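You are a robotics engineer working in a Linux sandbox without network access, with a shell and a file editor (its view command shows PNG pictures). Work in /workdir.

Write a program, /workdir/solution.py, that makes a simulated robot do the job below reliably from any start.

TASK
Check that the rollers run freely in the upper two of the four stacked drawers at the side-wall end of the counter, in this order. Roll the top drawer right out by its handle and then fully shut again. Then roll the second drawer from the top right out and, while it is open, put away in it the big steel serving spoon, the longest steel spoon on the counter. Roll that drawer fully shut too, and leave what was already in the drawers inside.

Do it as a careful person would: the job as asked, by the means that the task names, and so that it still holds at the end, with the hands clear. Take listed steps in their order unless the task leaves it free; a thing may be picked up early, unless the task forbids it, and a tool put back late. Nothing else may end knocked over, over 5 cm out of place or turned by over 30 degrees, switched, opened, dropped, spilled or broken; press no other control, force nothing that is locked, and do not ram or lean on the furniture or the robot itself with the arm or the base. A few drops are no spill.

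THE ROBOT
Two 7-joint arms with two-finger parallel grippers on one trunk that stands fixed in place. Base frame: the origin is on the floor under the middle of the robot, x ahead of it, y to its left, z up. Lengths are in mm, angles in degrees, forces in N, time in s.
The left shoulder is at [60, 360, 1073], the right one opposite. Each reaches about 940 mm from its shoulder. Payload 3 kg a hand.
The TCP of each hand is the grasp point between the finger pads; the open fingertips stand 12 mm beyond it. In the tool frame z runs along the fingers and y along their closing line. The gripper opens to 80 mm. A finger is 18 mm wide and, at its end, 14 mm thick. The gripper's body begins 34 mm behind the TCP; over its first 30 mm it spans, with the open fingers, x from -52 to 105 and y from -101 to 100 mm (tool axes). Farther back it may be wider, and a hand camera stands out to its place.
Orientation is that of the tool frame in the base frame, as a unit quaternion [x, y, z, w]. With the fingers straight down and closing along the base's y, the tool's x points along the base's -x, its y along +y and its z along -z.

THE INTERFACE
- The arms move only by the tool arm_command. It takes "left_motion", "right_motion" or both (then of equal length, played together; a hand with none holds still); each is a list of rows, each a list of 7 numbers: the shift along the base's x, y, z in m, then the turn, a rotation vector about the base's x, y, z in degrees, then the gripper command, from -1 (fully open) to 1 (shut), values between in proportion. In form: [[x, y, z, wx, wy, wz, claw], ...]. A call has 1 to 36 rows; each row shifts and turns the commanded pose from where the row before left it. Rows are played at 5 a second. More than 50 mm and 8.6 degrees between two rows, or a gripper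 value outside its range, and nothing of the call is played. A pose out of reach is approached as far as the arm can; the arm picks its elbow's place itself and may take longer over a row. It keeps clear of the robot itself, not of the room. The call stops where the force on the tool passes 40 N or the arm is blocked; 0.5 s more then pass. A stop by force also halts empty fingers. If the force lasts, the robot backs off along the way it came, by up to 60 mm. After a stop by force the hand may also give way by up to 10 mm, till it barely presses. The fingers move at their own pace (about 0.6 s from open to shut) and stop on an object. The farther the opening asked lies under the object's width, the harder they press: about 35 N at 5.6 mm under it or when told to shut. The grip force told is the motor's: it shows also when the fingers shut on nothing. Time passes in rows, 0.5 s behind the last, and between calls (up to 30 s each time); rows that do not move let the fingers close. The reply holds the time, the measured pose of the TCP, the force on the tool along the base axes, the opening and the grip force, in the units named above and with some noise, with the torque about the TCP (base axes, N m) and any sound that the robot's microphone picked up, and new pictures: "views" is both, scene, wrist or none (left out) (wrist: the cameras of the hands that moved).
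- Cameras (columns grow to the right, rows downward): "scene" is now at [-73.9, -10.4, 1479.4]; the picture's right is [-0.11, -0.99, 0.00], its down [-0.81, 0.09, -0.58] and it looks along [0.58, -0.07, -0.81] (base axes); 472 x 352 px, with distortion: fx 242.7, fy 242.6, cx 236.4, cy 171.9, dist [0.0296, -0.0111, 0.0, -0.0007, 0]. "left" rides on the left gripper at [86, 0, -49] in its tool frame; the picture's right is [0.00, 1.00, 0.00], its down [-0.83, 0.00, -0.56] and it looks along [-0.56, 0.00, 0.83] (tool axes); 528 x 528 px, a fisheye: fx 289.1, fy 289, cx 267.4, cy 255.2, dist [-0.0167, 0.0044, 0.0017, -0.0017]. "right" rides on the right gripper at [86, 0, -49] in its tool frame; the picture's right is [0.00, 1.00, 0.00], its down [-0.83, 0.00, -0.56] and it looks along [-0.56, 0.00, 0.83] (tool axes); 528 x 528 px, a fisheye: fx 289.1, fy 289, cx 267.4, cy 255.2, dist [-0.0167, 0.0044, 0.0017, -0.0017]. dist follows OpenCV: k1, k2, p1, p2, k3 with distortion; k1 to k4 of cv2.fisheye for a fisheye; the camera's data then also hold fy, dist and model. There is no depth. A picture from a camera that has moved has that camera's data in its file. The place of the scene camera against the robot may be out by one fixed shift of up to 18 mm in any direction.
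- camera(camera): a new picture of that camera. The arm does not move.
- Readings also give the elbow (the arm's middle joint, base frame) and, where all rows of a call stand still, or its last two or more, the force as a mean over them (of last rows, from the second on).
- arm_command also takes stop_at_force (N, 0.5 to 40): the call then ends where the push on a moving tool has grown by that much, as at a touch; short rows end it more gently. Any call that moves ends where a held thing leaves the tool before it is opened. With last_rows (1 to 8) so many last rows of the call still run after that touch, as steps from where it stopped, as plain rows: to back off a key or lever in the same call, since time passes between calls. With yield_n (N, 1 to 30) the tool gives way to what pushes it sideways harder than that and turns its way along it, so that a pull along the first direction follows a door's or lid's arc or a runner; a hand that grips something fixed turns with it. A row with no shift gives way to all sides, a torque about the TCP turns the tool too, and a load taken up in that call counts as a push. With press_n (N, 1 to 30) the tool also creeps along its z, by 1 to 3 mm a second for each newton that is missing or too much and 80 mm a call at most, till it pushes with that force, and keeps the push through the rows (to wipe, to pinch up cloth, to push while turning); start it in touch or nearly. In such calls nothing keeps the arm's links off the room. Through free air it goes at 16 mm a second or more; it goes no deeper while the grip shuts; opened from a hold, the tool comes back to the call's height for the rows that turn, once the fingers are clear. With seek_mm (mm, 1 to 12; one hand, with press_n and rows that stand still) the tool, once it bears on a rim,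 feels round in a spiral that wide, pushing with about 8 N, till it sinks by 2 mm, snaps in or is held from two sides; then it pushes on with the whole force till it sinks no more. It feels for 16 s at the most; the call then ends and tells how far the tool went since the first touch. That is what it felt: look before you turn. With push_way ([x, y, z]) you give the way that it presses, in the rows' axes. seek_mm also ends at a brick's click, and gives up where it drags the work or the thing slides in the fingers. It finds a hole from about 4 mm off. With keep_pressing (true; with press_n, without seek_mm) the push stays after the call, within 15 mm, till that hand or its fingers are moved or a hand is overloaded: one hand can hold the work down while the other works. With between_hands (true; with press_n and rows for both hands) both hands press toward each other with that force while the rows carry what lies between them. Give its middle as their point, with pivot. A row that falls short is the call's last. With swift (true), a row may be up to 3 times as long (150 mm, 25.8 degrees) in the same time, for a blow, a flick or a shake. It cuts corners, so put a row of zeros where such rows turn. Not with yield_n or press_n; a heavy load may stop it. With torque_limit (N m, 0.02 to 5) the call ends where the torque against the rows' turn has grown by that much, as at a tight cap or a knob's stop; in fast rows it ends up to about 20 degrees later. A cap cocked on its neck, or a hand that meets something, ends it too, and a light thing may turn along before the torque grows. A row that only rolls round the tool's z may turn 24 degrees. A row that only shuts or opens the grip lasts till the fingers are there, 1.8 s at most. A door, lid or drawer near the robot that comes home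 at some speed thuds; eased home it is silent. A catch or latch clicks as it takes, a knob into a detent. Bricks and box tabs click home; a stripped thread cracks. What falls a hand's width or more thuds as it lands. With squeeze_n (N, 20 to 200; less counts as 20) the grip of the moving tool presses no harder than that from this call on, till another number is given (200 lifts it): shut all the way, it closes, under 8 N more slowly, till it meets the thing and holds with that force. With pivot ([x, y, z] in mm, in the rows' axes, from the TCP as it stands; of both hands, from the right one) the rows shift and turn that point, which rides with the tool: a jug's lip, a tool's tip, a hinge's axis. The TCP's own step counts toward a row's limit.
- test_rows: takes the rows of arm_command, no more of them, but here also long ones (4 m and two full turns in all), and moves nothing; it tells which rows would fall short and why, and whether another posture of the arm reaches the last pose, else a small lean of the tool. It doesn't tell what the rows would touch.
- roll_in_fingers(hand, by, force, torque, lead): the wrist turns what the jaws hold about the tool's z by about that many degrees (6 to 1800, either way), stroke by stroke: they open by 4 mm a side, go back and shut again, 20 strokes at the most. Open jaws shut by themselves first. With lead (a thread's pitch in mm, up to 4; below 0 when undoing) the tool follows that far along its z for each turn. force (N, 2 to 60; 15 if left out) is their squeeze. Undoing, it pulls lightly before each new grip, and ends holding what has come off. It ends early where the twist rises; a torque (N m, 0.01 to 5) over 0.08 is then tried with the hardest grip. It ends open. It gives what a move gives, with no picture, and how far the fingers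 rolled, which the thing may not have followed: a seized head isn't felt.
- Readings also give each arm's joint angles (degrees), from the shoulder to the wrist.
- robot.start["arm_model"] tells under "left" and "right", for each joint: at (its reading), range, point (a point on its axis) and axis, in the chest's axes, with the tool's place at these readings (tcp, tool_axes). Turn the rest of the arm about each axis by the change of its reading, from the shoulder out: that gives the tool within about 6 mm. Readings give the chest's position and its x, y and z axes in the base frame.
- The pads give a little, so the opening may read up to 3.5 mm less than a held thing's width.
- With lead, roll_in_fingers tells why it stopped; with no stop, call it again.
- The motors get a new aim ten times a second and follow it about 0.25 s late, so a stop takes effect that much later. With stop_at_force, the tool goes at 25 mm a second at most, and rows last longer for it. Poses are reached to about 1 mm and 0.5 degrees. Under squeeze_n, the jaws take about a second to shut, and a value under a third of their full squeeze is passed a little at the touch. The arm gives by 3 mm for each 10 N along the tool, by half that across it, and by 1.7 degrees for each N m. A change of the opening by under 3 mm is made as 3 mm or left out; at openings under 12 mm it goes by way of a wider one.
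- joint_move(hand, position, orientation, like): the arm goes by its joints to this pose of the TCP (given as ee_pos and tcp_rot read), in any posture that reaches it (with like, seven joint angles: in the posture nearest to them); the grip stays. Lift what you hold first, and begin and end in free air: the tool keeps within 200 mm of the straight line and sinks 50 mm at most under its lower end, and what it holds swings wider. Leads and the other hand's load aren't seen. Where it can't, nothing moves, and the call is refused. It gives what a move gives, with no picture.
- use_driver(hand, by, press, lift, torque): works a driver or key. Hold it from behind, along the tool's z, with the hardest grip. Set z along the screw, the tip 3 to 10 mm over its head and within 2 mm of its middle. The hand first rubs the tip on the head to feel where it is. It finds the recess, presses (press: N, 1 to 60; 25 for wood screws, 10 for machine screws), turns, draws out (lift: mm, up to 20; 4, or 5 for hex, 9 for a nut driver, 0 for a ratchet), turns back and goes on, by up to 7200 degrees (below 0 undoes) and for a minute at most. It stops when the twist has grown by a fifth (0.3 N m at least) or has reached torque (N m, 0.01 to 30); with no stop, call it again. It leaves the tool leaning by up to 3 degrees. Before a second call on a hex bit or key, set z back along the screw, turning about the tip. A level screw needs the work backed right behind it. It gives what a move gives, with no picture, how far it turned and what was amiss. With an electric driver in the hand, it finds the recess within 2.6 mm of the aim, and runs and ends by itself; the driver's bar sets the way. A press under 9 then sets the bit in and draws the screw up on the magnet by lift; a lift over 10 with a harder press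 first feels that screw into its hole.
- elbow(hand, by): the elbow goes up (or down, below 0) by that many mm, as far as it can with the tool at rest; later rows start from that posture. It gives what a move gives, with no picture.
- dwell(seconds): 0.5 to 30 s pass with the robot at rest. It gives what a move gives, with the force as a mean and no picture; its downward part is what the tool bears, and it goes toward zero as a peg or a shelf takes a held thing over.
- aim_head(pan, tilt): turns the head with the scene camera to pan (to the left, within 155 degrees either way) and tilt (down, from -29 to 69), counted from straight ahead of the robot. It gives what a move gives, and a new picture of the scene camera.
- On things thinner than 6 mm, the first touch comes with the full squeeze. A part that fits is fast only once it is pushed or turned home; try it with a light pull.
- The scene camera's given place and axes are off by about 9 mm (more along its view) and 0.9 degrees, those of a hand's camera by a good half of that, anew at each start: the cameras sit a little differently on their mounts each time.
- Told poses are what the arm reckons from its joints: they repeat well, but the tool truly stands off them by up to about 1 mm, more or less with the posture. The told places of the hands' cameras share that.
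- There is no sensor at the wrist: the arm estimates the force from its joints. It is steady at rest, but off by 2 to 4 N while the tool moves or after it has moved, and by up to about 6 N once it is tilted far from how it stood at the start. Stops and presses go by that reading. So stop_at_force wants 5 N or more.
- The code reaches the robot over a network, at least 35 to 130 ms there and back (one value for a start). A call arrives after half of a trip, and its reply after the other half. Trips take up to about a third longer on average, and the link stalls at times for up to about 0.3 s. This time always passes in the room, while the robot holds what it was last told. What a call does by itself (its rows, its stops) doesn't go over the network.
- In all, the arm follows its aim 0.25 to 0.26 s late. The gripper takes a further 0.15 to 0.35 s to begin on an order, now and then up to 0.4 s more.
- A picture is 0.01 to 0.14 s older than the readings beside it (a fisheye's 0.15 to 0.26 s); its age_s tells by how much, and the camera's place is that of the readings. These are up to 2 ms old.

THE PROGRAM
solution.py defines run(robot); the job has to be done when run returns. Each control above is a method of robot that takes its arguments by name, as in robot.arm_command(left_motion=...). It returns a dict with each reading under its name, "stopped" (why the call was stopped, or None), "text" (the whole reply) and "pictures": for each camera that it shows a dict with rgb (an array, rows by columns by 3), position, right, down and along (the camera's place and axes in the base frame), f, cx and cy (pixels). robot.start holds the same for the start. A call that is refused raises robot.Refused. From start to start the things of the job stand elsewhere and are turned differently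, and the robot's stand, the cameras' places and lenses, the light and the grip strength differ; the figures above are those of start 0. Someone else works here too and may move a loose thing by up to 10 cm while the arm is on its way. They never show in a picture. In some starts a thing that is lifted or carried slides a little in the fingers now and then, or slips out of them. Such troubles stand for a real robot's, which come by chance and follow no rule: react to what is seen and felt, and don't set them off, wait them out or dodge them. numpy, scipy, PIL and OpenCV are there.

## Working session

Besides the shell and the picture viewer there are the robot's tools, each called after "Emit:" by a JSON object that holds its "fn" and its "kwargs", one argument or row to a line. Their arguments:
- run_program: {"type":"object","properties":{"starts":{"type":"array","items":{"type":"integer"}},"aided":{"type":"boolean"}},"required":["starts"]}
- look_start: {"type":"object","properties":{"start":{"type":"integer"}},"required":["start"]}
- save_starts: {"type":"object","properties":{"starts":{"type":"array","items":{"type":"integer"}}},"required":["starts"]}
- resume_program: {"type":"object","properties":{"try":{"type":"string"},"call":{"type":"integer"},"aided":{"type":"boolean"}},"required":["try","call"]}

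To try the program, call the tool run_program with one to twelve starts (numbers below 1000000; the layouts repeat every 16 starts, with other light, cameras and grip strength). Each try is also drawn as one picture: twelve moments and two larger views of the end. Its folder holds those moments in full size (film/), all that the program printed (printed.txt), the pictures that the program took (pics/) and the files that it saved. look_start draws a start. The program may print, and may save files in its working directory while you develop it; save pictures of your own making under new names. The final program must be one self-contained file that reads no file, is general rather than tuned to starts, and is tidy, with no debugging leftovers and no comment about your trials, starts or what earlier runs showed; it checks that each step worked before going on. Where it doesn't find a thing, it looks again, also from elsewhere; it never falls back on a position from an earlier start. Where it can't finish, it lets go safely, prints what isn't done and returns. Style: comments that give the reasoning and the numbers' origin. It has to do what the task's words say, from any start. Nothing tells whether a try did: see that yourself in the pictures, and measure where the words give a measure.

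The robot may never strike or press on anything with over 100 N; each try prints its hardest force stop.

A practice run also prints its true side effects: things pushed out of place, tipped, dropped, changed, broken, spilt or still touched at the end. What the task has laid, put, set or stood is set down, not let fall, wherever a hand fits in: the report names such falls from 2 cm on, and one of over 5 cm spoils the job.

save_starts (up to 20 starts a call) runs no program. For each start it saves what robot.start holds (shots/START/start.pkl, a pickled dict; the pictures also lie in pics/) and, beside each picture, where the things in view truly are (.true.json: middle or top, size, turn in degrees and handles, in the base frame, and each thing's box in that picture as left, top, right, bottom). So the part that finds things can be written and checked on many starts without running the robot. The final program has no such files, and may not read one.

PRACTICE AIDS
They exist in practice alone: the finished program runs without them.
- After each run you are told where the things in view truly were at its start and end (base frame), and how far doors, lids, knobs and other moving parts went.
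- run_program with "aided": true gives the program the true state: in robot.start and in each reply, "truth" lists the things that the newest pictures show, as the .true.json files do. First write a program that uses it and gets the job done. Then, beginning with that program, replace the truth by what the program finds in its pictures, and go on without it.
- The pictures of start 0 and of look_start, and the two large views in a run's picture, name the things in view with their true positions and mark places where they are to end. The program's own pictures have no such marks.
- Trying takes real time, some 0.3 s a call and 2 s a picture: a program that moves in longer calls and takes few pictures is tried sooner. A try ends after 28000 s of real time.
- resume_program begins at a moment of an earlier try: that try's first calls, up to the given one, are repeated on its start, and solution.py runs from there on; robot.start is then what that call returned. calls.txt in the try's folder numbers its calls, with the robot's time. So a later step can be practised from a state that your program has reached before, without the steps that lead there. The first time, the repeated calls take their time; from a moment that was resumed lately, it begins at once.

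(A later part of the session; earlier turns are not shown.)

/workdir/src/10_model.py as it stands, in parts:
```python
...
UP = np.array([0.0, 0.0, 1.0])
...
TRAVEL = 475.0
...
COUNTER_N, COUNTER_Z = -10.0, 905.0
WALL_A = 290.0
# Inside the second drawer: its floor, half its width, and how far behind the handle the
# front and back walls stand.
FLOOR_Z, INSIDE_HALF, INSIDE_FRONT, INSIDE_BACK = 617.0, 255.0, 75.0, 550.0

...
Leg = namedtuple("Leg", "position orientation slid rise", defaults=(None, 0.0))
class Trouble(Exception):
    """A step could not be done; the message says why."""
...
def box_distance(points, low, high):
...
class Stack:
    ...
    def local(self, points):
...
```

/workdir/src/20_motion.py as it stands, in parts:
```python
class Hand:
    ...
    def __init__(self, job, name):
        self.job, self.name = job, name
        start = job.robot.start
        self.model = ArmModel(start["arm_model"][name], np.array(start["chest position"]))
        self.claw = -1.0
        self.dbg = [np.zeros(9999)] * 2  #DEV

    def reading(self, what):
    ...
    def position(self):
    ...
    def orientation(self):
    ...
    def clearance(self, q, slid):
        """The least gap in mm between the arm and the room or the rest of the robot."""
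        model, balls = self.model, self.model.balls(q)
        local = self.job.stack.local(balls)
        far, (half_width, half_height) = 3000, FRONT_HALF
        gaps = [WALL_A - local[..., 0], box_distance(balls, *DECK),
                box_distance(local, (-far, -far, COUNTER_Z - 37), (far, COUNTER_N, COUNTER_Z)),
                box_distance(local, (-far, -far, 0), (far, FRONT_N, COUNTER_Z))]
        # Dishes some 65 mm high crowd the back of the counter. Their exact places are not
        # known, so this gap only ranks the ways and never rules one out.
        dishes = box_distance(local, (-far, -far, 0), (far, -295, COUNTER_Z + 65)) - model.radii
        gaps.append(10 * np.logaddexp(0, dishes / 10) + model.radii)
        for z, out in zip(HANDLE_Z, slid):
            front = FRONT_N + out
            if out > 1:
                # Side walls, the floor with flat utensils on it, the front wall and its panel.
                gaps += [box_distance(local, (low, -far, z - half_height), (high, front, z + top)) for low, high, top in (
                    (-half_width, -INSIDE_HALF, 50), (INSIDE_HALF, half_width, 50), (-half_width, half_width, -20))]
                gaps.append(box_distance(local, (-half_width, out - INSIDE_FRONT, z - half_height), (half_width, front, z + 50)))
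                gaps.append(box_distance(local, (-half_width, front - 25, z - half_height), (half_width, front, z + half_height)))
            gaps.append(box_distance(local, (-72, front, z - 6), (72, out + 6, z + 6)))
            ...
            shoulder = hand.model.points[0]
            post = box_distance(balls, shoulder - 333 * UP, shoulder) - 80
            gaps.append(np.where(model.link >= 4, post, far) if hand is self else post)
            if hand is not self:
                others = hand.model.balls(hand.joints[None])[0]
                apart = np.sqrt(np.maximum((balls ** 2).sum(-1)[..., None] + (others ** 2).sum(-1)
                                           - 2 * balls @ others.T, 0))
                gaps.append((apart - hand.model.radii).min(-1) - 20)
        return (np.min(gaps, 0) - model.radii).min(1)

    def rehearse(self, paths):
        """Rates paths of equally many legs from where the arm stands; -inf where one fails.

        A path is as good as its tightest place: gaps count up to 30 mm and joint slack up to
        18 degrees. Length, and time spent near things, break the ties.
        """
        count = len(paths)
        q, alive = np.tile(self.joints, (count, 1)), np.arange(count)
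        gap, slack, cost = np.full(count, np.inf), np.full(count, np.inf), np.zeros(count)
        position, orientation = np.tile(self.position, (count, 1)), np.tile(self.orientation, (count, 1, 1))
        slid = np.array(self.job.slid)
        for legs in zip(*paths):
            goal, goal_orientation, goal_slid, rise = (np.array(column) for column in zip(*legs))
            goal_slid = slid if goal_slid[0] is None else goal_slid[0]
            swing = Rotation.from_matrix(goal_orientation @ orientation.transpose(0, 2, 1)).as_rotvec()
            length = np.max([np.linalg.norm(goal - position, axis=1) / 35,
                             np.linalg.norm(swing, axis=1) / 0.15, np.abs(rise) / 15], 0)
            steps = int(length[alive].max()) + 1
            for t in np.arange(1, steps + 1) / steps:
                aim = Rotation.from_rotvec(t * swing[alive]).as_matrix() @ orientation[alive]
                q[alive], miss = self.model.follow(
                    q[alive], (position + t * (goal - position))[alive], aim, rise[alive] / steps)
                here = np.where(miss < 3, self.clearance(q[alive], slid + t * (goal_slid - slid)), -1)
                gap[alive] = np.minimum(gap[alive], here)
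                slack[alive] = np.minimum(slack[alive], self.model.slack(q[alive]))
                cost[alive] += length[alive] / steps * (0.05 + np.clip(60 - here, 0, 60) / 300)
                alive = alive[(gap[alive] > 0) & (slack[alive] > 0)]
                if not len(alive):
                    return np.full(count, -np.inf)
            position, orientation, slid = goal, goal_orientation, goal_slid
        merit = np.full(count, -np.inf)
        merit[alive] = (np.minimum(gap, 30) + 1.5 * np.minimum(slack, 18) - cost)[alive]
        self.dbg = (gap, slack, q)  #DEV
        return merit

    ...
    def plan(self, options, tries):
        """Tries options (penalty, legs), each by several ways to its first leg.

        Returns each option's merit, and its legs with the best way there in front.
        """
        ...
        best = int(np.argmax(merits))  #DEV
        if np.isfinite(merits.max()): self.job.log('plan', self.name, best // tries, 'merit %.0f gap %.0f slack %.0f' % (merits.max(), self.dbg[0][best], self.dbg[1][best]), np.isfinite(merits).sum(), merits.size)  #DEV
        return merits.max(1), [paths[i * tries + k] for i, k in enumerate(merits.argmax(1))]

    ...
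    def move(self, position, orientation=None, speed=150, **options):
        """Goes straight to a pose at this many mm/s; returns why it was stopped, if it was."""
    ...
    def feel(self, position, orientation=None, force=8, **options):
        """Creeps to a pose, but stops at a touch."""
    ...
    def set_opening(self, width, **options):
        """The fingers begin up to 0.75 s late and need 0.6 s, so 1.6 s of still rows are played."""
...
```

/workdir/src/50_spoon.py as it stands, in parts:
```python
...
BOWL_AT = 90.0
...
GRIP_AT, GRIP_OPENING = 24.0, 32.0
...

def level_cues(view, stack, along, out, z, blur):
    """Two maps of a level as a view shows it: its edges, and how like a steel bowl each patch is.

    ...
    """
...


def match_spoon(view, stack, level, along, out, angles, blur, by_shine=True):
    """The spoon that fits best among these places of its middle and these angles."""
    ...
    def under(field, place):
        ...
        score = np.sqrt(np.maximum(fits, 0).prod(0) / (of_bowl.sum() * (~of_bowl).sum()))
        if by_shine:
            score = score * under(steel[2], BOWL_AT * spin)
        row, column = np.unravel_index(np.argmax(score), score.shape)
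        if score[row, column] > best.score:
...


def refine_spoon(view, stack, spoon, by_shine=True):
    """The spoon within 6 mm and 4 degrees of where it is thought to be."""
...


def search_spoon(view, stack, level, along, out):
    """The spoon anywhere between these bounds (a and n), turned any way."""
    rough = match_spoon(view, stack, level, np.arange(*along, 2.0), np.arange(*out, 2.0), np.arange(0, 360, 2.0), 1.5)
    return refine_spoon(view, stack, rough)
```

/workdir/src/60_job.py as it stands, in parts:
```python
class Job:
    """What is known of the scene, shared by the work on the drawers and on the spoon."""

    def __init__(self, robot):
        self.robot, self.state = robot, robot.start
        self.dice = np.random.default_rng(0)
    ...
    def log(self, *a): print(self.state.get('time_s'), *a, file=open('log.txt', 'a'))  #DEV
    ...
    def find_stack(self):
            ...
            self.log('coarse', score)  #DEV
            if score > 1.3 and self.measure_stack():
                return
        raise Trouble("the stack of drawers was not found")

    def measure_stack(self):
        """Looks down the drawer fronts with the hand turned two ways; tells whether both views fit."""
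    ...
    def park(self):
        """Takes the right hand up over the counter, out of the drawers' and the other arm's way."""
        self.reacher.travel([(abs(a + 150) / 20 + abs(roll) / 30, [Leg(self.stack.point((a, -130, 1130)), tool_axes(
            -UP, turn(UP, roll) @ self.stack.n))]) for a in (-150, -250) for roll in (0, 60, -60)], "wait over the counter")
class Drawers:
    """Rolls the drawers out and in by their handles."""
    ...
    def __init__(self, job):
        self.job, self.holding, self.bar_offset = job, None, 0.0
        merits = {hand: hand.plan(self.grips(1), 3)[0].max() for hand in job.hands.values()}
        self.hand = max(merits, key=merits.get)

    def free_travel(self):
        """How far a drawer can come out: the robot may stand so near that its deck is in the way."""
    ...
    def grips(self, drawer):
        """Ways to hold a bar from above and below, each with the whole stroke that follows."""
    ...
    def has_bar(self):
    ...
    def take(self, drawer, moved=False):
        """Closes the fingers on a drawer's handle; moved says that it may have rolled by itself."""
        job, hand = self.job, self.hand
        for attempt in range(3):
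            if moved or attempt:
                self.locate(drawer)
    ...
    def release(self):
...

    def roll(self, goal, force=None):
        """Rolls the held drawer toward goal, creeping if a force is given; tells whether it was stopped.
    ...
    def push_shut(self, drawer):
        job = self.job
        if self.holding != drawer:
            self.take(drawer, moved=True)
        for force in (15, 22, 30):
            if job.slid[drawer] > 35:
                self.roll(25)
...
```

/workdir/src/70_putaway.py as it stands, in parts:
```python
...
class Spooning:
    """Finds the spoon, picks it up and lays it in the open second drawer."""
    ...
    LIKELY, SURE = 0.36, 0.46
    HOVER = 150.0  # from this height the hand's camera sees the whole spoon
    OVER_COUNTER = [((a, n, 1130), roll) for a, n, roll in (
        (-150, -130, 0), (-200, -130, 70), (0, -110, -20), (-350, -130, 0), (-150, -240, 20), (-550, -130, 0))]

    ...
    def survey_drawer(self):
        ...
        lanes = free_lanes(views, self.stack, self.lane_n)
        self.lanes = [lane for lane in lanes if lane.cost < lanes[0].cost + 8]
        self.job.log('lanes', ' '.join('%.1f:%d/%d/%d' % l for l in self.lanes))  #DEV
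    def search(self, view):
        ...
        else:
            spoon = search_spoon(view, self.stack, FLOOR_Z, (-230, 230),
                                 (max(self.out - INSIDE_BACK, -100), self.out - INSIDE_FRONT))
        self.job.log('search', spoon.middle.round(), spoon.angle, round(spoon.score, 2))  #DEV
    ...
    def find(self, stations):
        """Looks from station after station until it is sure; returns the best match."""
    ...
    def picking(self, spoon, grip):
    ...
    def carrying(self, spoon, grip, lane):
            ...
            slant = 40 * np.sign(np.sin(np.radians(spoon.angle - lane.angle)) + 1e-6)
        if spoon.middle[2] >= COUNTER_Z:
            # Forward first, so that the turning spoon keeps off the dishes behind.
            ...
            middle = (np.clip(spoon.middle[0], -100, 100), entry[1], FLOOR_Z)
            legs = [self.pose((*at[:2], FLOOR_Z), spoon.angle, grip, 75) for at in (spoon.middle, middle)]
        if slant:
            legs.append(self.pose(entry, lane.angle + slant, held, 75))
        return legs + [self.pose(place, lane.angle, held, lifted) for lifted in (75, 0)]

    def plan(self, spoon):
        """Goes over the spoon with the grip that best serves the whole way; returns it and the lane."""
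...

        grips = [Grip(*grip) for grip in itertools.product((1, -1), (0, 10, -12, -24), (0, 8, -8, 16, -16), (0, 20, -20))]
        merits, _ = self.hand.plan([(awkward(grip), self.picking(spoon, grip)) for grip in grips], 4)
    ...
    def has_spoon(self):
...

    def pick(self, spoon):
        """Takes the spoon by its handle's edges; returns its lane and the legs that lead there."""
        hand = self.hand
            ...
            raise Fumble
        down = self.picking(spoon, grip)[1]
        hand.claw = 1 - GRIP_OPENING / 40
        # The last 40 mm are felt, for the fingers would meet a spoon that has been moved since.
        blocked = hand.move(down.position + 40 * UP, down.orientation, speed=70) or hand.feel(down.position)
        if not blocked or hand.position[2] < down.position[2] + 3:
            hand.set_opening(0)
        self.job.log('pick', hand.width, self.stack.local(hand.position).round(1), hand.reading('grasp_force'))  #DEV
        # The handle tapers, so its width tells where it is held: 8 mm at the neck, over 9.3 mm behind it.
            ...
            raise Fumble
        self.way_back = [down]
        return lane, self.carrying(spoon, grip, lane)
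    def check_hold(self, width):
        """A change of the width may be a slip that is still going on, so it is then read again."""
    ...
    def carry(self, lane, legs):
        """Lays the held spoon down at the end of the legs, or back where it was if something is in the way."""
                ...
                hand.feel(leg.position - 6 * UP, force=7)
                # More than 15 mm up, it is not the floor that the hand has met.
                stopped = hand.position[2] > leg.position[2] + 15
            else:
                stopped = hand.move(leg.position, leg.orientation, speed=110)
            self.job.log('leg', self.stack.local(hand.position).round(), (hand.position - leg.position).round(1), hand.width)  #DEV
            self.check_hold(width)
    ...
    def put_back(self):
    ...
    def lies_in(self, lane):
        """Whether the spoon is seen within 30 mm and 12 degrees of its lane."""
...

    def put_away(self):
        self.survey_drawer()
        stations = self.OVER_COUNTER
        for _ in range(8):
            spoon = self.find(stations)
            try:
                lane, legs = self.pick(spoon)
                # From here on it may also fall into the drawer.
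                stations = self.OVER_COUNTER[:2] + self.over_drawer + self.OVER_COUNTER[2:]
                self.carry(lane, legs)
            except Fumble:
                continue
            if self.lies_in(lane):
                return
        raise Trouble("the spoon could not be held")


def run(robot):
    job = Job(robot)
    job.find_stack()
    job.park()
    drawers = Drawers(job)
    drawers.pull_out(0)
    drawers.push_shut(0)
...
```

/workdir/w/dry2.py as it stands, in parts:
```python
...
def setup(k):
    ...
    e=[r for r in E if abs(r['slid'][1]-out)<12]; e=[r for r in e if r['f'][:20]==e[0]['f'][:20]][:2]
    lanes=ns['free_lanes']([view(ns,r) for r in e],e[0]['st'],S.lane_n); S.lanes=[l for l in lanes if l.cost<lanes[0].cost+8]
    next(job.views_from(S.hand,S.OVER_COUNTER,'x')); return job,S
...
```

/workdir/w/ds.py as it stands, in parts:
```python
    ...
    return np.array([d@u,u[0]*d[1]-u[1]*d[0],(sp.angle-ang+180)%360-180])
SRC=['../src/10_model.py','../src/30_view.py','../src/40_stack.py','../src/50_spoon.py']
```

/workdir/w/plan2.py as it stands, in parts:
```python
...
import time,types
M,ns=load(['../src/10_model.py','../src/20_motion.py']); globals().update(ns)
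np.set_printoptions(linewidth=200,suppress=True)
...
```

```bash
cd /workdir && cp -r src w/src_bak1 && python3 - <<'E'
import re
def sub(f,a,b,n=1):
    s=open(f).read(); assert s.count(a)==n,(f,a,s.count(a)); open(f,'w').write(s.replace(a,b))
f='src/50_spoon.py'
sub(f,", blur, by_shine=True):",", blur):")
sub(f,"""        if by_shine:
            score = score * under(steel[2], BOWL_AT * spin)
""","""        score *= under(steel[2], BOWL_AT * spin)
""")
s=open(f).read(); i=s.index("def refine_spoon")
s=s[:i]+'''def search_spoon(view, stack, level, along, out):
    """The spoon anywhere between these bounds (a and n), turned any way: first roughly, then finely."""
    rough = match_spoon(view, stack, level, np.arange(*along, 2.0), np.arange(*out, 2.0), np.arange(0, 360, 2.0), 1.5)
    along, out = (middle + np.arange(-6, 7.0) for middle in rough.middle[:2])
    return match_spoon(view, stack, level, along, out, rough.angle + np.arange(-4, 4.1, 0.5), 1.0)
'''
open(f,'w').write(s)

f='src/20_motion.py'
sub(f,'''        """The least gap in mm between the arm and the room or the rest of the robot."""''',
'''        """The least gaps in mm from the arm to the room or the rest of the robot, and to the dishes."""''')
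sub(f,'''        # Dishes some 65 mm high crowd the back of the counter. Their exact places are not
        # known, so this gap only ranks the ways and never rules one out.
        dishes = box_distance(local, (-far, -far, 0), (far, -295, COUNTER_Z + 65)) - model.radii
        gaps.append(10 * np.logaddexp(0, dishes / 10) + model.radii)
''','')
sub(f,'''        return (np.min(gaps, 0) - model.radii).min(1)
''','''        dishes = box_distance(local, (-far, -far, 0), (far, DISHES_N, DISHES_Z))
        return (np.min(gaps, 0) - model.radii).min(1), (dishes - model.radii).min(1)
''')
sub(f,'''        18 degrees. Length, and time spent near things, break the ties.
''','''        18 degrees. Length, and time spent near things, break the ties. The dishes fill only
        a part of their zone, so coming near that costs dearly but rules no path out.
''')
sub(f,"gap, slack, cost = np.full(count, np.inf), np.full(count, np.inf), np.zeros(count)",
"(gap, dish_gap, slack), cost = np.full((3, count), np.inf), np.zeros(count)")
sub(f,'''                here = np.where(miss < 3, self.clearance(q[alive], slid + t * (goal_slid - slid)), -1)
                gap[alive] = np.minimum(gap[alive], here)
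''','''                here, to_dishes = self.clearance(q[alive], slid + t * (goal_slid - slid))
                gap[alive] = np.minimum(gap[alive], np.where(miss < 3, here, -1))
                dish_gap[alive] = np.minimum(dish_gap[alive], to_dishes)
''')
sub(f,"(np.minimum(gap, 30) + 1.5 * np.minimum(slack, 18) - cost)[alive]","(np.minimum(gap, 30) + 1.5 * np.minimum(slack, 18) + np.minimum(dish_gap - 15, 0) - cost)[alive]")
sub(f,"self.dbg = (gap, slack, q)","self.dbg = (gap, slack, dish_gap)")
sub(f,"'merit %.0f gap %.0f slack %.0f' % (merits.max(), self.dbg[0][best], self.dbg[1][best])","'merit %.0f gap %.0f slack %.0f dish %.0f' % (merits.max(), self.dbg[0][best], self.dbg[1][best], self.dbg[2][best])")
sub(f,"[np.zeros(9999)] * 2","[np.zeros(9999)] * 3")
f='src/10_model.py'
sub(f,'''WALL_A = 290.0
''','''WALL_A = 290.0
# Dishes crowd the back of the counter, behind this n and up to this height.
DISHES_N, DISHES_Z = -295.0, 970.0
''')

f='src/60_job.py'
sub(f,'''            if score > 1.3 and self.measure_stack():
                return
''','''            if score > 1.3 and self.measure_stack():
                self.park()
                return
''')
sub(f,"(a, -130, 1130)","(a, -130, self.WAIT_Z)")
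sub(f,'''    """What is known of the scene, shared by the work on the drawers and on the spoon."""
''','''    """What is known of the scene, shared by the work on the drawers and on the spoon."""

    WAIT_Z = 1130.0  # a hand at this height is well clear of the drawers and of all on the counter
''')
sub(f,'''        self.job, self.holding, self.bar_offset = job, None, 0.0
        merits = {hand: hand.plan(self.grips(1), 3)[0].max() for hand in job.hands.values()}
        self.hand = max(merits, key=merits.get)
''','''        self.job, self.hand, self.holding, self.bar_offset = job, None, None, 0.0
''')
sub(f,'''        job, hand = self.job, self.hand
        for attempt in range(3):
''','''        job = self.job
        # The arm with more room for the second drawer's stroke, the harder one, does both.
        hand = self.hand = self.hand or max(job.hands.values(), key=lambda hand: hand.plan(self.grips(1), 3)[0].max())
        for attempt in range(3):
''')
s=open(f).read(); i=s.index("    def roll(self")
s=s[:i]+'''    def roll(self, goal, force):
        """Creeps the held drawer toward goal till it resists with this force; tells whether it did.

        The hand gives way sideways, so that it follows the runners and does not fight them.
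        """
        job, hand, drawer = self.job, self.hand, self.holding
        stopped = hand.feel(hand.position + (goal - job.slid[drawer]) * job.stack.n, force=force, yield_n=8)
        job.slid[drawer] = job.stack.local(hand.position)[1] - self.bar_offset
        job.log('roll', goal, round(job.slid[drawer], 1), hand.width, (hand.reading('contact_force') @ job.stack.axes.T).round(), job.state.get('heard'))  #DEV
        if not self.has_bar():
            self.release()
            self.take(drawer, moved=True)
            return False
        return bool(stopped)

    def pull_out(self, drawer):
        """Rolls a drawer out to its stop, and keeps hold of it."""
        job, limit = self.job, self.free_travel()
        self.take(drawer)
        # The catch holds with up to 15 N; a drawer that stands 30 N is not to be forced.
        if self.roll(20, force=30) and job.slid[drawer] < 10:
            raise Trouble("the drawer does not open")
        for force in (15, 20, 25):
            if self.roll(TRAVEL + 20, force) and job.slid[drawer] > limit - 25:
                if job.slid[drawer] < TRAVEL - 10:
                    print(f"Drawer {drawer + 1} meets the robot's own deck at {job.slid[drawer]:.0f} of {TRAVEL:.0f} mm.")
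                return
        raise Trouble(f"the drawer sticks at {job.slid[drawer]:.0f} mm")

    def push_shut(self, drawer):
        """Eases a drawer home and lets go of it."""
        job = self.job
        if self.hand is not job.reacher and job.reacher.position[2] < job.WAIT_Z - 10:
            job.park()
        if self.holding != drawer:
            self.take(drawer, moved=True)
        for force in (15, 22, 30):
            # Home is where the hand meets a stop no farther out than the shut drawer stood.
            if self.roll(-15, force) and job.slid[drawer] < 3:
                job.slid[drawer] = 0.0
                self.release()
                return
        raise Trouble(f"the drawer still stands out by {job.slid[drawer]:.0f} mm")
'''
open(f,'w').write(s)

f='src/70_putaway.py'
sub(f,"lanes[0].cost + 8]","lanes[0].cost + 10]")
sub(f,'''            spoon = search_spoon(view, self.stack, FLOOR_Z, (-230, 230),
''','''            # Nearer to a side wall, the gripper's body would not get down to it.
            spoon = search_spoon(view, self.stack, FLOOR_Z, (-160, 160),
''')
sub(f,"(0, 8, -8, 16, -16)","(0, 8, -8, 16, -16, 24, -24)")
sub(f,'''    def pick(self, spoon):
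''','''    def close_on(self, down, levels):
        """Shuts the fingers at one level after another (mm over a pose) till they meet the handle."""
        hand = self.hand
        hand.claw = 1 - GRIP_OPENING / 40
        # The last 40 mm are felt, for the fingers would meet a spoon that has been moved since.
        if hand.move(down.position + (levels[0] + 40) * UP, down.orientation, speed=70):
            return
        for level in levels:
            hand.feel(down.position + level * UP)
            if hand.position[2] > down.position[2] + level + 3:
                return  # they stand on something
            hand.set_opening(0)
            self.job.log('  level', level, hand.width)  #DEV
            if self.has_spoon():
                break
            hand.set_opening(GRIP_OPENING)
        if level > 0:
            # So far only the fingertips may have it.
            hand.set_opening(GRIP_OPENING)
            hand.feel(hand.position - 10 * UP)
            hand.set_opening(0)

    def pick(self, spoon):
''')
sub(f,'''        down = self.picking(spoon, grip)[1]
        hand.claw = 1 - GRIP_OPENING / 40
        # The last 40 mm are felt, for the fingers would meet a spoon that has been moved since.
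        blocked = hand.move(down.position + 40 * UP, down.orientation, speed=70) or hand.feel(down.position)
        if not blocked or hand.position[2] < down.position[2] + 3:
            hand.set_opening(0)
''','''        # A spoon that fell may lie on other utensils, or on its face with its neck at the ground.
        self.close_on(self.picking(spoon, grip)[1], (0, -6) if spoon.middle[2] == COUNTER_Z else (48, 36, 24, 12, 0, -6))
''')
sub(f,"self.way_back = [down]","self.way_back = [Leg(hand.position, hand.orientation)]")
sub(f,"if spoon.middle[2] >= COUNTER_Z:","if spoon.middle[2] == COUNTER_Z:")
sub(f,"grip, 75) for at","grip, self.CLEAR) for at")
sub(f,"lane.angle + slant, held, 75))","lane.angle + slant, held, self.CLEAR))")
sub(f,"for lifted in (75, 0)]","for lifted in (self.CLEAR, 0)]")
sub(f,'''    HOVER = 150.0  # from this height the hand's camera sees the whole spoon
''','''    HOVER = 150.0  # from this height the hand's camera sees the whole spoon
    CLEAR = 78.0  # lifted this far in the drawer, it is over the utensils and under the top drawer
''')
sub(f,'''                # More than 15 mm up, it is not the floor that the hand has met.
                stopped = hand.position[2] > leg.position[2] + 15
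''','''                # A spoon that has slid down to the fingertips lands 15 mm early; any higher, it has met something.
                stopped = hand.position[2] > leg.position[2] + 18
''')
sub(f,'''                stopped = hand.move(leg.position, leg.orientation, speed=110)
''','''                if DROP and leg is legs[2] and not getattr(self, 'dropped', 0):  #DEV
                    self.dropped = 1; t = np.random.default_rng().uniform(.35, 1); hand.move(hand.position + t * (leg.position - hand.position), Rotation.from_rotvec(t * Rotation.from_matrix(leg.orientation @ hand.orientation.T).as_rotvec()).as_matrix() @ hand.orientation, speed=110)  #DEV
                    self.job.log('PRACTICE DROP', t); hand.set_opening(20); hand.set_opening(0); self.check_hold(width)  #DEV
                stopped = hand.move(leg.position, leg.orientation, speed=110)
''')
s=open(f).read(); i=s.index("    def put_away(self)")
s=s[:i]+'''    def put_away(self):
        """A spoon that slips is sought and taken again, even from the drawer: it is to be laid, not dropped."""
        self.survey_drawer()
        stations, tries_in_drawer = self.OVER_COUNTER, 0
        for _ in range(10):
            spoon = self.find(stations)
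            tries_in_drawer += spoon.middle[2] == FLOOR_Z
            if tries_in_drawer > 3:  # more groping would only stir up the other utensils
                raise Trouble("the spoon fell into the drawer and could not be laid straight")
            try:
                lane, legs = self.pick(spoon)
                # From here on it may also fall into the drawer.
                stations = self.OVER_COUNTER[:2] + self.over_drawer + self.OVER_COUNTER[2:]
                self.carry(lane, legs)
            except (Fumble, NoWay):
                continue
            finally:
                if self.way_back:  # still held, after an error
                    self.put_back()
            if self.lies_in(lane):
                return
        raise Trouble("the spoon could not be reached or held")
'''
open(f,'w').write(s)
open('src/80_run.py','w').write('''

def attempt(robot, step):
    """Does a step and tells whether it worked; if it did not, prints why."""
    try:
        step()
    except (Trouble, robot.Refused) as trouble:
        print(f"Stopped: {trouble}.")
        print('TROUBLE', trouble, file=open('log.txt', 'a'))  #DEV
        return False
    return True


def run(robot):
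    job = Job(robot)
    drawers = Drawers(job)

    def put_spoon_away():
        # The left hand keeps hold of the drawer meanwhile; the right one is needed for the spoon.
        if drawers.hand is job.reacher:
            drawers.release()
        Spooning(job).put_away()

    steps = {"find the drawers": job.find_stack,
             "roll the top drawer out": lambda: drawers.pull_out(0),
             "shut the top drawer": lambda: drawers.push_shut(0),
             "roll the second drawer out": lambda: drawers.pull_out(1),
             "lay the spoon in it": put_spoon_away,
             "shut the second drawer": lambda: drawers.push_shut(1)}
    undone = list(steps)
    while undone and attempt(robot, steps[undone[0]]):
        undone.pop(0)
    # Whatever went wrong, no drawer is left open and no handle held, if that can be helped.
    for drawer, shutting in enumerate(("shut the top drawer", "shut the second drawer")):
        if job.slid[drawer] and attempt(robot, steps[shutting]):
            undone.remove(shutting)
    if drawers.holding is not None:
        attempt(robot, drawers.release)
    print(f"Not done: {'; '.join(undone)}." if undone else "Both drawers ran and are shut, with the spoon in the second.")
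DROP = False  #DEV
''')
E
sed -i 's/^DROP = False/DROP = True/' src/80_run.py; ./build.sh; sed -i 's/lanes\[0\].cost+8/lanes[0].cost+10/' w/dry2.py; cat w/fake.py | head -60
```

```text
"""offline stand-in: kinematics only"""
import sys,glob; sys.path.insert(0,'/workdir/w')
from lib import *
def load(files):
    ns={}; exec(compile(''.join(open(f).read() for f in files),'sol','exec'),ns); return type('M',(),ns),ns
from scipy.spatial.transform import Rotation as Rot
class Fake:
    def __init__(s,k,ns):
        s.start=start(k); s.start['truth']=list(truth(k).values()); s.st=dict(s.start); s.ns=ns
        s.m={h:ns['ArmModel'](s.start['arm_model'][h],np.array(s.start['chest position'])) for h in('left','right')}
    def _set(s,h,q,p,R):
        s.st=dict(s.st); s.st.update({h+'_joint angles':np.degrees(q[0]),h+'_ee_pos':p,h+'_tcp_rot':Rot.from_matrix(R).as_quat()}); return s.st
    def _get(s,h): return np.radians(s.st[h+'_joint angles'])[None],np.array(s.st[h+'_ee_pos']),Rot.from_quat(s.st[h+'_tcp_rot']).as_matrix()
    def arm_command(s,left_motion=None,right_motion=None,**k):
        h='left' if left_motion else 'right'; q,p,R=s._get(h); rows=left_motion or right_motion
        if 'stop_at_force' in k: rows=rows[:len(rows)//2]
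        for r in rows:
            p=p+np.array(r[:3])*1000; R=Rot.from_rotvec(r[3:6],degrees=True).as_matrix()@R
            q,e=s.m[h].follow(q,p[None],R[None],np.zeros(1))
        return s._set(h,q,p,R)
    def elbow(s,hand,by):
        q,p,R=s._get(hand)
        for i in range(8): q,e=s.m[hand].follow(q,p[None],R[None],np.array([by/8]))
        return s._set(hand,q,p,R)
    def dwell(s,**k): return s.st
    def camera(s,camera): return s.st
def sview(ns,S,name,mounts): return ns['View'](name,S['pictures'][name],S,mounts)
def fview(ns,f,mounts,width=80):
    """view from a saved picture; tool pose from the nominal mount"""
    p=loadpic(f); name=f[:-4].split('_')[-1]; st={}
    if name!='scene':
        C=np.array([p['right'],p['down'],p['along']]).T; M=np.array([[0,1,0],[-.8264,0,-.563],[-.563,0,.8264]]).T
        R=Rot.from_matrix(C@M.T).as_matrix(); st={name+'_ee_pos':p['position']-R@[86,0,-49],name+'_tcp_rot':Rot.from_matrix(R).as_quat(),name+'_gripper_width':width}
    return ns['View'](name,p,st,mounts)
def zm(): return {k:np.zeros(6) for k in('scene','left','right')}
def tstack(ns,k):
    o,a,n=kframe(truth(k%16)); return ns['Stack'](*(o+1.5*n)[:2],np.arctan2(n[1],n[0]))
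def err(st,T): return np.r_[T.local(st.origin)[:2],np.degrees((st.place[2]-T.place[2]+np.pi)%(2*np.pi)-np.pi)].round(1)
```

Emit:
{"fn": "run_program", "kwargs": {
  "starts": [32,33,34,35,36,37,38,39,40,41],
  "aided": true
}}

```text
start 32: the program ran to its end; ended at 256 s after 95 calls; force stops 0; side effects: none; picture: runs/015_start32/film.png
truly, at the start (base frame, mm): top drawer middle [841.0, -222.0, 779.0], slid to 0.0 (shut 0.0, open 475.0); second drawer middle [841.0, -222.0, 635.0], slid to 0.0 (shut 0.0, open 475.0); serving spoon middle [688.0, -243.0, 916.0], turned 62.0 degrees; carrot dish middle [914.0, -381.0, 937.0], turned -135.0 degrees
truly, at the end (base frame, mm): top drawer middle [841.0, -222.0, 779.0], slid to 0.3 (shut 0.0, open 475.0); second drawer middle [841.0, -222.0, 635.0], slid to 0.3 (shut 0.0, open 475.0); carrot dish middle [914.0, -381.0, 937.0], turned -135.0 degrees; third drawer middle [841.0, -222.0, 491.0], slid to 0.0 (shut 0.0, open 475.0); small wooden spoon middle [941.0, -260.0, 909.0], turned -22.0 degrees
truly, parts that move: top drawer slides from 0 (shut) to 475 (open) mm: 0 at the start, 0 to 448.2 on the way, 0.3 at the end; second drawer slides from 0 (shut) to 475 (open) mm: 0 at the start, 0 to 448.1 on the way, 0.3 at the end; third drawer slides from 0 (shut) to 475 (open) mm: 0 at the start, 0 to 0 on the way, 0 at the end
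Drawer 1 meets the robot's own deck at 448 of 475 mm.
Drawer 2 meets the robot's own deck at 448 of 475 mm.
Both drawers ran and are shut, with the spoon in the second.

start 33: the program ran to its end; ended at 329 s after 129 calls; force stops 0; side effects: none; picture: runs/015_start33/film.png
truly, at the start (base frame, mm): top drawer middle [983.0, -151.0, 779.0], slid to 0.0 (shut 0.0, open 475.0); second drawer middle [983.0, -151.0, 635.0], slid to 0.0 (shut 0.0, open 475.0); serving spoon middle [736.0, -107.0, 916.0], turned 50.0 degrees
truly, at the end (base frame, mm): top drawer middle [982.0, -151.0, 779.0], slid to 0.2 (shut 0.0, open 475.0); second drawer middle [983.0, -151.0, 635.0], slid to 0.1 (shut 0.0, open 475.0); serving spoon middle [902.0, -220.0, 628.0], turned 118.0 degrees; third drawer middle [983.0, -151.0, 491.0], slid to 0.0 (shut 0.0, open 475.0); carrot dish middle [1056.0, -310.0, 937.0], turned -135.0 degrees; kitchen scale tare button middle [628.0, -613.0, 924.0], slid to -0.0 (shut 0.0, open 2.0); small wooden spoon middle [1083.0, -189.0, 909.0], turned -22.0 degrees; kitchen scale middle [728.0, -629.0, 914.0], turned -132.0 degrees
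truly, parts that move: top drawer slides from 0 (shut) to 475 (open) mm: 0 at the start, 0 to 474.7 on the way, 0.2 at the end; second drawer slides from 0 (shut) to 475 (open) mm: 0 at the start, 0 to 475 on the way, 0.1 at the end; third drawer slides from 0 (shut) to 475 (open) mm: 0 at the start, 0 to 0 on the way, 0 at the end; kitchen scale tare button slides from 0 (shut) to 2 (open) mm: -0 at the start, -0 to -0 on the way, -0 at the end
Both drawers ran and are shut, with the spoon in the second.

start 34: the program ran to its end; ended at 424 s after 177 calls; force stops 0; side effects: none; picture: runs/015_start34/film.png
truly, at the start (base frame, mm): top drawer middle [841.0, -292.0, 779.0], slid to 0.0 (shut 0.0, open 475.0); second drawer middle [841.0, -292.0, 635.0], slid to 0.0 (shut 0.0, open 475.0); serving spoon middle [782.0, -293.0, 916.0], turned -122.0 degrees
truly, at the end (base frame, mm): top drawer middle [841.0, -292.0, 779.0], slid to 0.1 (shut 0.0, open 475.0); second drawer middle [841.0, -292.0, 635.0], slid to 0.1 (shut 0.0, open 475.0); carrot dish middle [914.0, -452.0, 937.0], turned -135.0 degrees; third drawer middle [841.0, -292.0, 491.0], slid to 0.0 (shut 0.0, open 475.0); small wooden spoon middle [941.0, -330.0, 909.0], turned -22.0 degrees
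truly, parts that move: top drawer slides from 0 (shut) to 475 (open) mm: 0 at the start, 0 to 448.1 on the way, 0.1 at the end; second drawer slides from 0 (shut) to 475 (open) mm: 0 at the start, 0 to 448.2 on the way, 0.1 at the end; third drawer slides from 0 (shut) to 475 (open) mm: 0 at the start, 0 to 0 on the way, 0 at the end
Drawer 1 meets the robot's own deck at 448 of 475 mm.
Drawer 2 meets the robot's own deck at 448 of 475 mm.
Stopped: the spoon fell into the drawer and could not be laid straight.
Not done: lay the spoon in it.

start 35: the program ran to its end; ended at 436 s after 182 calls; force stops 0; side effects: serving spoon tipped; serving spoon was dropped, not set down; serving spoon was let fall 32 cm into its place; picture: runs/015_start35/film.png
truly, at the start (base frame, mm): top drawer middle [983.0, -151.0, 779.0], slid to 0.0 (shut 0.0, open 475.0); second drawer middle [983.0, -151.0, 635.0], slid to 0.0 (shut 0.0, open 475.0); serving spoon middle [788.0, -202.0, 916.0], turned 169.0 degrees
truly, at the end (base frame, mm): top drawer middle [983.0, -151.0, 779.0], slid to 0.1 (shut 0.0, open 475.0); second drawer middle [983.0, -151.0, 635.0], slid to 0.1 (shut 0.0, open 475.0); third drawer middle [983.0, -151.0, 491.0], slid to 0.0 (shut 0.0, open 475.0); carrot dish middle [1056.0, -310.0, 937.0], turned -135.0 degrees; kitchen scale tare button middle [628.0, -613.0, 924.0], slid to -0.0 (shut 0.0, open 2.0); small wooden spoon middle [1083.0, -189.0, 909.0], turned -22.0 degrees; kitchen scale middle [728.0, -629.0, 914.0], turned -132.0 degrees
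truly, parts that move: top drawer slides from 0 (shut) to 475 (open) mm: 0 at the start, 0 to 474.7 on the way, 0.1 at the end; second drawer slides from 0 (shut) to 475 (open) mm: 0 at the start, 0 to 475 on the way, 0.1 at the end; third drawer slides from 0 (shut) to 475 (open) mm: 0 at the start, 0 to 0 on the way, 0 at the end; kitchen scale tare button slides from 0 (shut) to 2 (open) mm: -0 at the start, -0 to -0 on the way, -0 at the end
Stopped: the spoon fell into the drawer and could not be laid straight.
Not done: lay the spoon in it.

start 36: the program ran to its end; ended at 295 s after 104 calls; force stops 1, the hardest at 40 N; side effects: serving spoon was dropped, not set down; serving spoon was let fall 29 cm into its place; picture: runs/015_start36/film.png
truly, at the start (base frame, mm): top drawer middle [912.0, -222.0, 779.0], slid to 0.0 (shut 0.0, open 475.0); second drawer middle [912.0, -222.0, 635.0], slid to 0.0 (shut 0.0, open 475.0); serving spoon middle [734.0, -257.0, 916.0], turned 11.0 degrees
truly, at the end (base frame, mm): top drawer middle [912.0, -222.0, 779.0], slid to 0.1 (shut 0.0, open 475.0); second drawer middle [912.0, -222.0, 635.0], slid to 0.0 (shut 0.0, open 475.0); carrot dish middle [985.0, -381.0, 937.0], turned -135.0 degrees; third drawer middle [912.0, -222.0, 491.0], slid to 0.0 (shut 0.0, open 475.0); small wooden spoon middle [1012.0, -260.0, 909.0], turned -22.0 degrees
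truly, parts that move: top drawer slides from 0 (shut) to 475 (open) mm: 0 at the start, 0 to 474.9 on the way, 0.1 at the end; second drawer slides from 0 (shut) to 475 (open) mm: 0 at the start, 0 to 475 on the way, 0 at the end; third drawer slides from 0 (shut) to 475 (open) mm: 0 at the start, 0 to 0 on the way, 0 at the end; store cupboard drawer slides from 0 (shut) to 475 (open) mm: -0 at the start, -0 to -0 on the way, -0 at the end; dial turns from 0 (shut) to 355 (open) degrees: 0 at the start, 0 to 0 on the way, 0 at the end; kitchen scale tare button slides from 0 (shut) to 2 (open) mm: -0 at the start, -0 to -0 on the way, -0 at the end
Stopped: the right arm was stopped on its way to the spoon: stopped in row 6 (right hand): the force on the tool passed its limit at 40 N (the readings are from after the stop); the commanded pose is now the measured one.
Not done: lay the spoon in it.

start 37: the program ran to its end; ended at 281 s after 108 calls; force stops 0; side effects: serving spoon was dropped, not set down; serving spoon was let fall 29 cm into its place; picture: runs/015_start37/film.png
truly, at the start (base frame, mm): top drawer middle [912.0, -292.0, 779.0], slid to 0.0 (shut 0.0, open 475.0); second drawer middle [912.0, -292.0, 635.0], slid to 0.0 (shut 0.0, open 475.0); serving spoon middle [737.0, -317.0, 916.0], turned 119.0 degrees
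truly, at the end (base frame, mm): top drawer middle [912.0, -292.0, 779.0], slid to 0.2 (shut 0.0, open 475.0); second drawer middle [912.0, -292.0, 635.0], slid to 0.1 (shut 0.0, open 475.0); carrot dish middle [985.0, -452.0, 937.0], turned -135.0 degrees; third drawer middle [912.0, -292.0, 491.0], slid to 0.0 (shut 0.0, open 475.0); small wooden spoon middle [1012.0, -330.0, 909.0], turned -22.0 degrees
truly, parts that move: top drawer slides from 0 (shut) to 475 (open) mm: 0 at the start, 0 to 474.9 on the way, 0.2 at the end; second drawer slides from 0 (shut) to 475 (open) mm: 0 at the start, 0 to 475 on the way, 0.1 at the end; third drawer slides from 0 (shut) to 475 (open) mm: 0 at the start, 0 to 0 on the way, 0 at the end
Both drawers ran and are shut, with the spoon in the second.

start 38: the program ran to its end; ended at 348 s after 136 calls; force stops 0; side effects: none; picture: runs/015_start38/film.png
truly, at the start (base frame, mm): top drawer middle [947.0, -186.0, 779.0], slid to 0.0 (shut 0.0, open 475.0); second drawer middle [947.0, -186.0, 635.0], slid to 0.0 (shut 0.0, open 475.0); serving spoon middle [764.0, -248.0, 916.0], turned 40.0 degrees
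truly, at the end (base frame, mm): top drawer middle [947.0, -186.0, 779.0], slid to 0.1 (shut 0.0, open 475.0); second drawer middle [947.0, -186.0, 635.0], slid to 0.0 (shut 0.0, open 475.0); carrot dish middle [1020.0, -346.0, 937.0], turned -135.0 degrees; third drawer middle [947.0, -186.0, 491.0], slid to 0.0 (shut 0.0, open 475.0); small wooden spoon middle [1047.0, -224.0, 909.0], turned -22.0 degrees
truly, parts that move: top drawer slides from 0 (shut) to 475 (open) mm: 0 at the start, 0 to 474.6 on the way, 0.1 at the end; second drawer slides from 0 (shut) to 475 (open) mm: 0 at the start, 0 to 474.8 on the way, 0 at the end; third drawer slides from 0 (shut) to 475 (open) mm: 0 at the start, 0 to 0 on the way, 0 at the end
Both drawers ran and are shut, with the spoon in the second.

start 39: the program ran to its end; ended at 353 s after 135 calls; force stops 0; side effects: serving spoon was dropped, not set down; serving spoon was let fall 29 cm into its place; picture: runs/015_start39/film.png
truly, at the start (base frame, mm): top drawer middle [588.0, -802.0, 779.0], slid to 0.0 (shut 0.0, open 475.0); second drawer middle [588.0, -802.0, 635.0], slid to 0.0 (shut 0.0, open 475.0); serving spoon middle [411.0, -648.0, 916.0], turned -26.0 degrees
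truly, at the end (base frame, mm): top drawer middle [588.0, -802.0, 779.0], slid to 0.0 (shut 0.0, open 475.0); second drawer middle [588.0, -802.0, 635.0], slid to -0.0 (shut 0.0, open 475.0); serving spoon middle [609.0, -788.0, 628.0], turned 106.0 degrees; third drawer middle [588.0, -802.0, 491.0], slid to 0.0 (shut 0.0, open 475.0)
truly, parts that move: top drawer slides from 0 (shut) to 475 (open) mm: 0 at the start, 0 to 474.8 on the way, 0 at the end; second drawer slides from 0 (shut) to 475 (open) mm: 0 at the start, 0 to 474.9 on the way, -0 at the end; third drawer slides from 0 (shut) to 475 (open) mm: 0 at the start, 0 to 0 on the way, 0 at the end
Both drawers ran and are shut, with the spoon in the second.

start 40: the program ran to its end; ended at 48 s after 23 calls; force stops 1, the hardest at 40 N; side effects: none; picture: runs/015_start40/film.png
truly, at the start (base frame, mm): top drawer middle [983.0, -222.0, 779.0], slid to 0.0 (shut 0.0, open 475.0); second drawer middle [983.0, -222.0, 635.0], slid to 0.0 (shut 0.0, open 475.0); serving spoon middle [843.0, -223.0, 916.0], turned 107.0 degrees
truly, at the end (base frame, mm): top drawer middle [982.0, -221.0, 779.0], slid to 0.7 (shut 0.0, open 475.0); second drawer middle [983.0, -222.0, 635.0], slid to 0.0 (shut 0.0, open 475.0); serving spoon middle [843.0, -223.0, 916.0], turned 107.0 degrees; carrot dish middle [1056.0, -381.0, 937.0], turned -135.0 degrees; small wooden spoon middle [1083.0, -260.0, 909.0], turned -22.0 degrees; third drawer middle [983.0, -222.0, 491.0], slid to 0.0 (shut 0.0, open 475.0)
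truly, parts that move: top drawer slides from 0 (shut) to 475 (open) mm: 0 at the start, 0 to 0.9 on the way, 0.7 at the end; second drawer slides from 0 (shut) to 475 (open) mm: 0 at the start, 0 to 0 on the way, 0 at the end; third drawer slides from 0 (shut) to 475 (open) mm: 0 at the start, 0 to 0 on the way, 0 at the end
Stopped: the drawer does not open.
Not done: roll the top drawer out; roll the second drawer out; lay the spoon in it; shut the second drawer.

start 41: the program ran to its end; ended at 297 s after 120 calls; force stops 1, the hardest at 40 N; side effects: serving spoon was dropped, not set down; serving spoon was let fall 29 cm into its place; picture: runs/015_start41/film.png
truly, at the start (base frame, mm): top drawer middle [770.0, -292.0, 779.0], slid to 0.0 (shut 0.0, open 475.0); second drawer middle [770.0, -292.0, 635.0], slid to 0.0 (shut 0.0, open 475.0); serving spoon middle [599.0, -278.0, 916.0], turned -14.0 degrees; small wooden spoon middle [871.0, -331.0, 909.0], turned -22.0 degrees; carrot dish middle [844.0, -452.0, 937.0], turned -135.0 degrees
truly, at the end (base frame, mm): top drawer middle [770.0, -292.0, 779.0], slid to 0.0 (shut 0.0, open 475.0); second drawer middle [770.0, -292.0, 635.0], slid to 0.0 (shut 0.0, open 475.0); carrot dish middle [844.0, -452.0, 937.0], turned -135.0 degrees; third drawer middle [770.0, -292.0, 491.0], slid to 0.0 (shut 0.0, open 475.0); small wooden spoon middle [871.0, -331.0, 909.0], turned -22.0 degrees
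truly, parts that move: top drawer slides from 0 (shut) to 475 (open) mm: 0 at the start, 0 to 348.1 on the way, 0 at the end; second drawer slides from 0 (shut) to 475 (open) mm: 0 at the start, 0 to 345.9 on the way, 0 at the end; third drawer slides from 0 (shut) to 475 (open) mm: 0 at the start, 0 to 0 on the way, 0 at the end
Drawer 1 meets the robot's own deck at 352 of 475 mm.
Drawer 2 meets the robot's own deck at 351 of 475 mm.
Stopped: the spoon fell into the drawer and could not be laid straight.
Not done: lay the spoon in it.
```

```bash
cd /workdir/runs && cat 015_start40/log.txt; cat 015_start40/calls.txt | cut -c1-250 | tail -14
```

```text
0.0 coarse 2.653206314896038
0.0 plan right 0 merit 57 gap 146 slack 21 dish 352 80 108
8.4 at look at the handles [ -61.  110. 1000.] [27. 32.  1. 83. -1. 65. 98.] miss 1.3
9.4     true spoon [-107. -133.  916.] 57 tilt 0 [905.0, 927.0]
9.4 fit [91] [-4.00e-01 -1.50e+00  7.97e+02] -0.0 [ 0.  -0.8  2.1  0.1  0.1  0.1]
9.4 plan right 0 merit 57 gap 137 slack 24 dish 332 104 108
13.4 at look at the handles [ -74.   96. 1000.] [20. 33. 10. 83. -6. 65. 41.] miss 0.5
14.5     true spoon [-100. -151.  916.] 62 tilt 0 [905.0, 927.0]
14.5 fit [90, 86] [1.50e+00 3.00e-01 7.97e+02] 0.4 [-1.1  1.2  2.2  0.1  0.1  0.1]
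14.5 plan right 0 merit 57 gap 140 slack 22 dish 227 109 120
17.8 at wait over the counter [-150. -131. 1130.] [ 8. 42.  1. 49. -0. 90. 54.] miss 1.0
17.8 plan left 112 merit 28 gap 27 slack 5 dish 317 33 720
23.7 plan left 120 merit 49 gap 27 slack 19 dish 317 355 960
32.2 at the handle [ -1.  73. 797.] [  4.  60.  23.  88. 144.  43. -88.] miss 1.1
33.3     true spoon [ -99. -148.  916.] 62 tilt 0 [905.0, 927.0]
33.3 fit [90, 86, 43] [ 1.00e+00 -1.00e-01  7.97e+02] 0.5 [-1.  -3.9  2.9  0.2 -0.2 -0.2]
39.7 grip 11.2 [3.000e-01 2.900e+00 7.973e+02] 20.9
41.6   stop left [-7.000e-01  8.800e+00  7.978e+02] 11.2 stopped in row 5 (left hand): the force on the tool passed its limit at 40 N (the readings are from after the  None
41.6 roll 20 5.9 11.2 [ 1. -5.  2.] None
TROUBLE the drawer does not open
42.7   stop left [-5.000e-01  7.700e+00  7.979e+02] 11.2 stopped in row 3 (left hand): the force on the tool changed by as much as was asked; the commanded pose now li None
42.7 roll -15 4.8 11.2 [ 0. -1.  2.] None
44.0   stop left [5.000e-01 1.100e+00 7.968e+02] 11.5 stopped in row 4 (left hand): the force on the tool changed by as much as was asked; the commanded pose now li None
44.0 roll -15 -1.8 11.5 [ 1. -4.  3.] None
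10 17.8 s arm_command
11 23.7 s arm_command
12 29.6 s arm_command
13 31.4 s arm_command
14 32.2 s arm_command
15 33.3 s dwell
16 33.4 s camera
17 36.9 s arm_command
18 39.7 s arm_command
19 41.6 s arm_command
20 42.7 s arm_command
21 44.0 s arm_command
22 46.6 s arm_command
23 47.9 s arm_command
```

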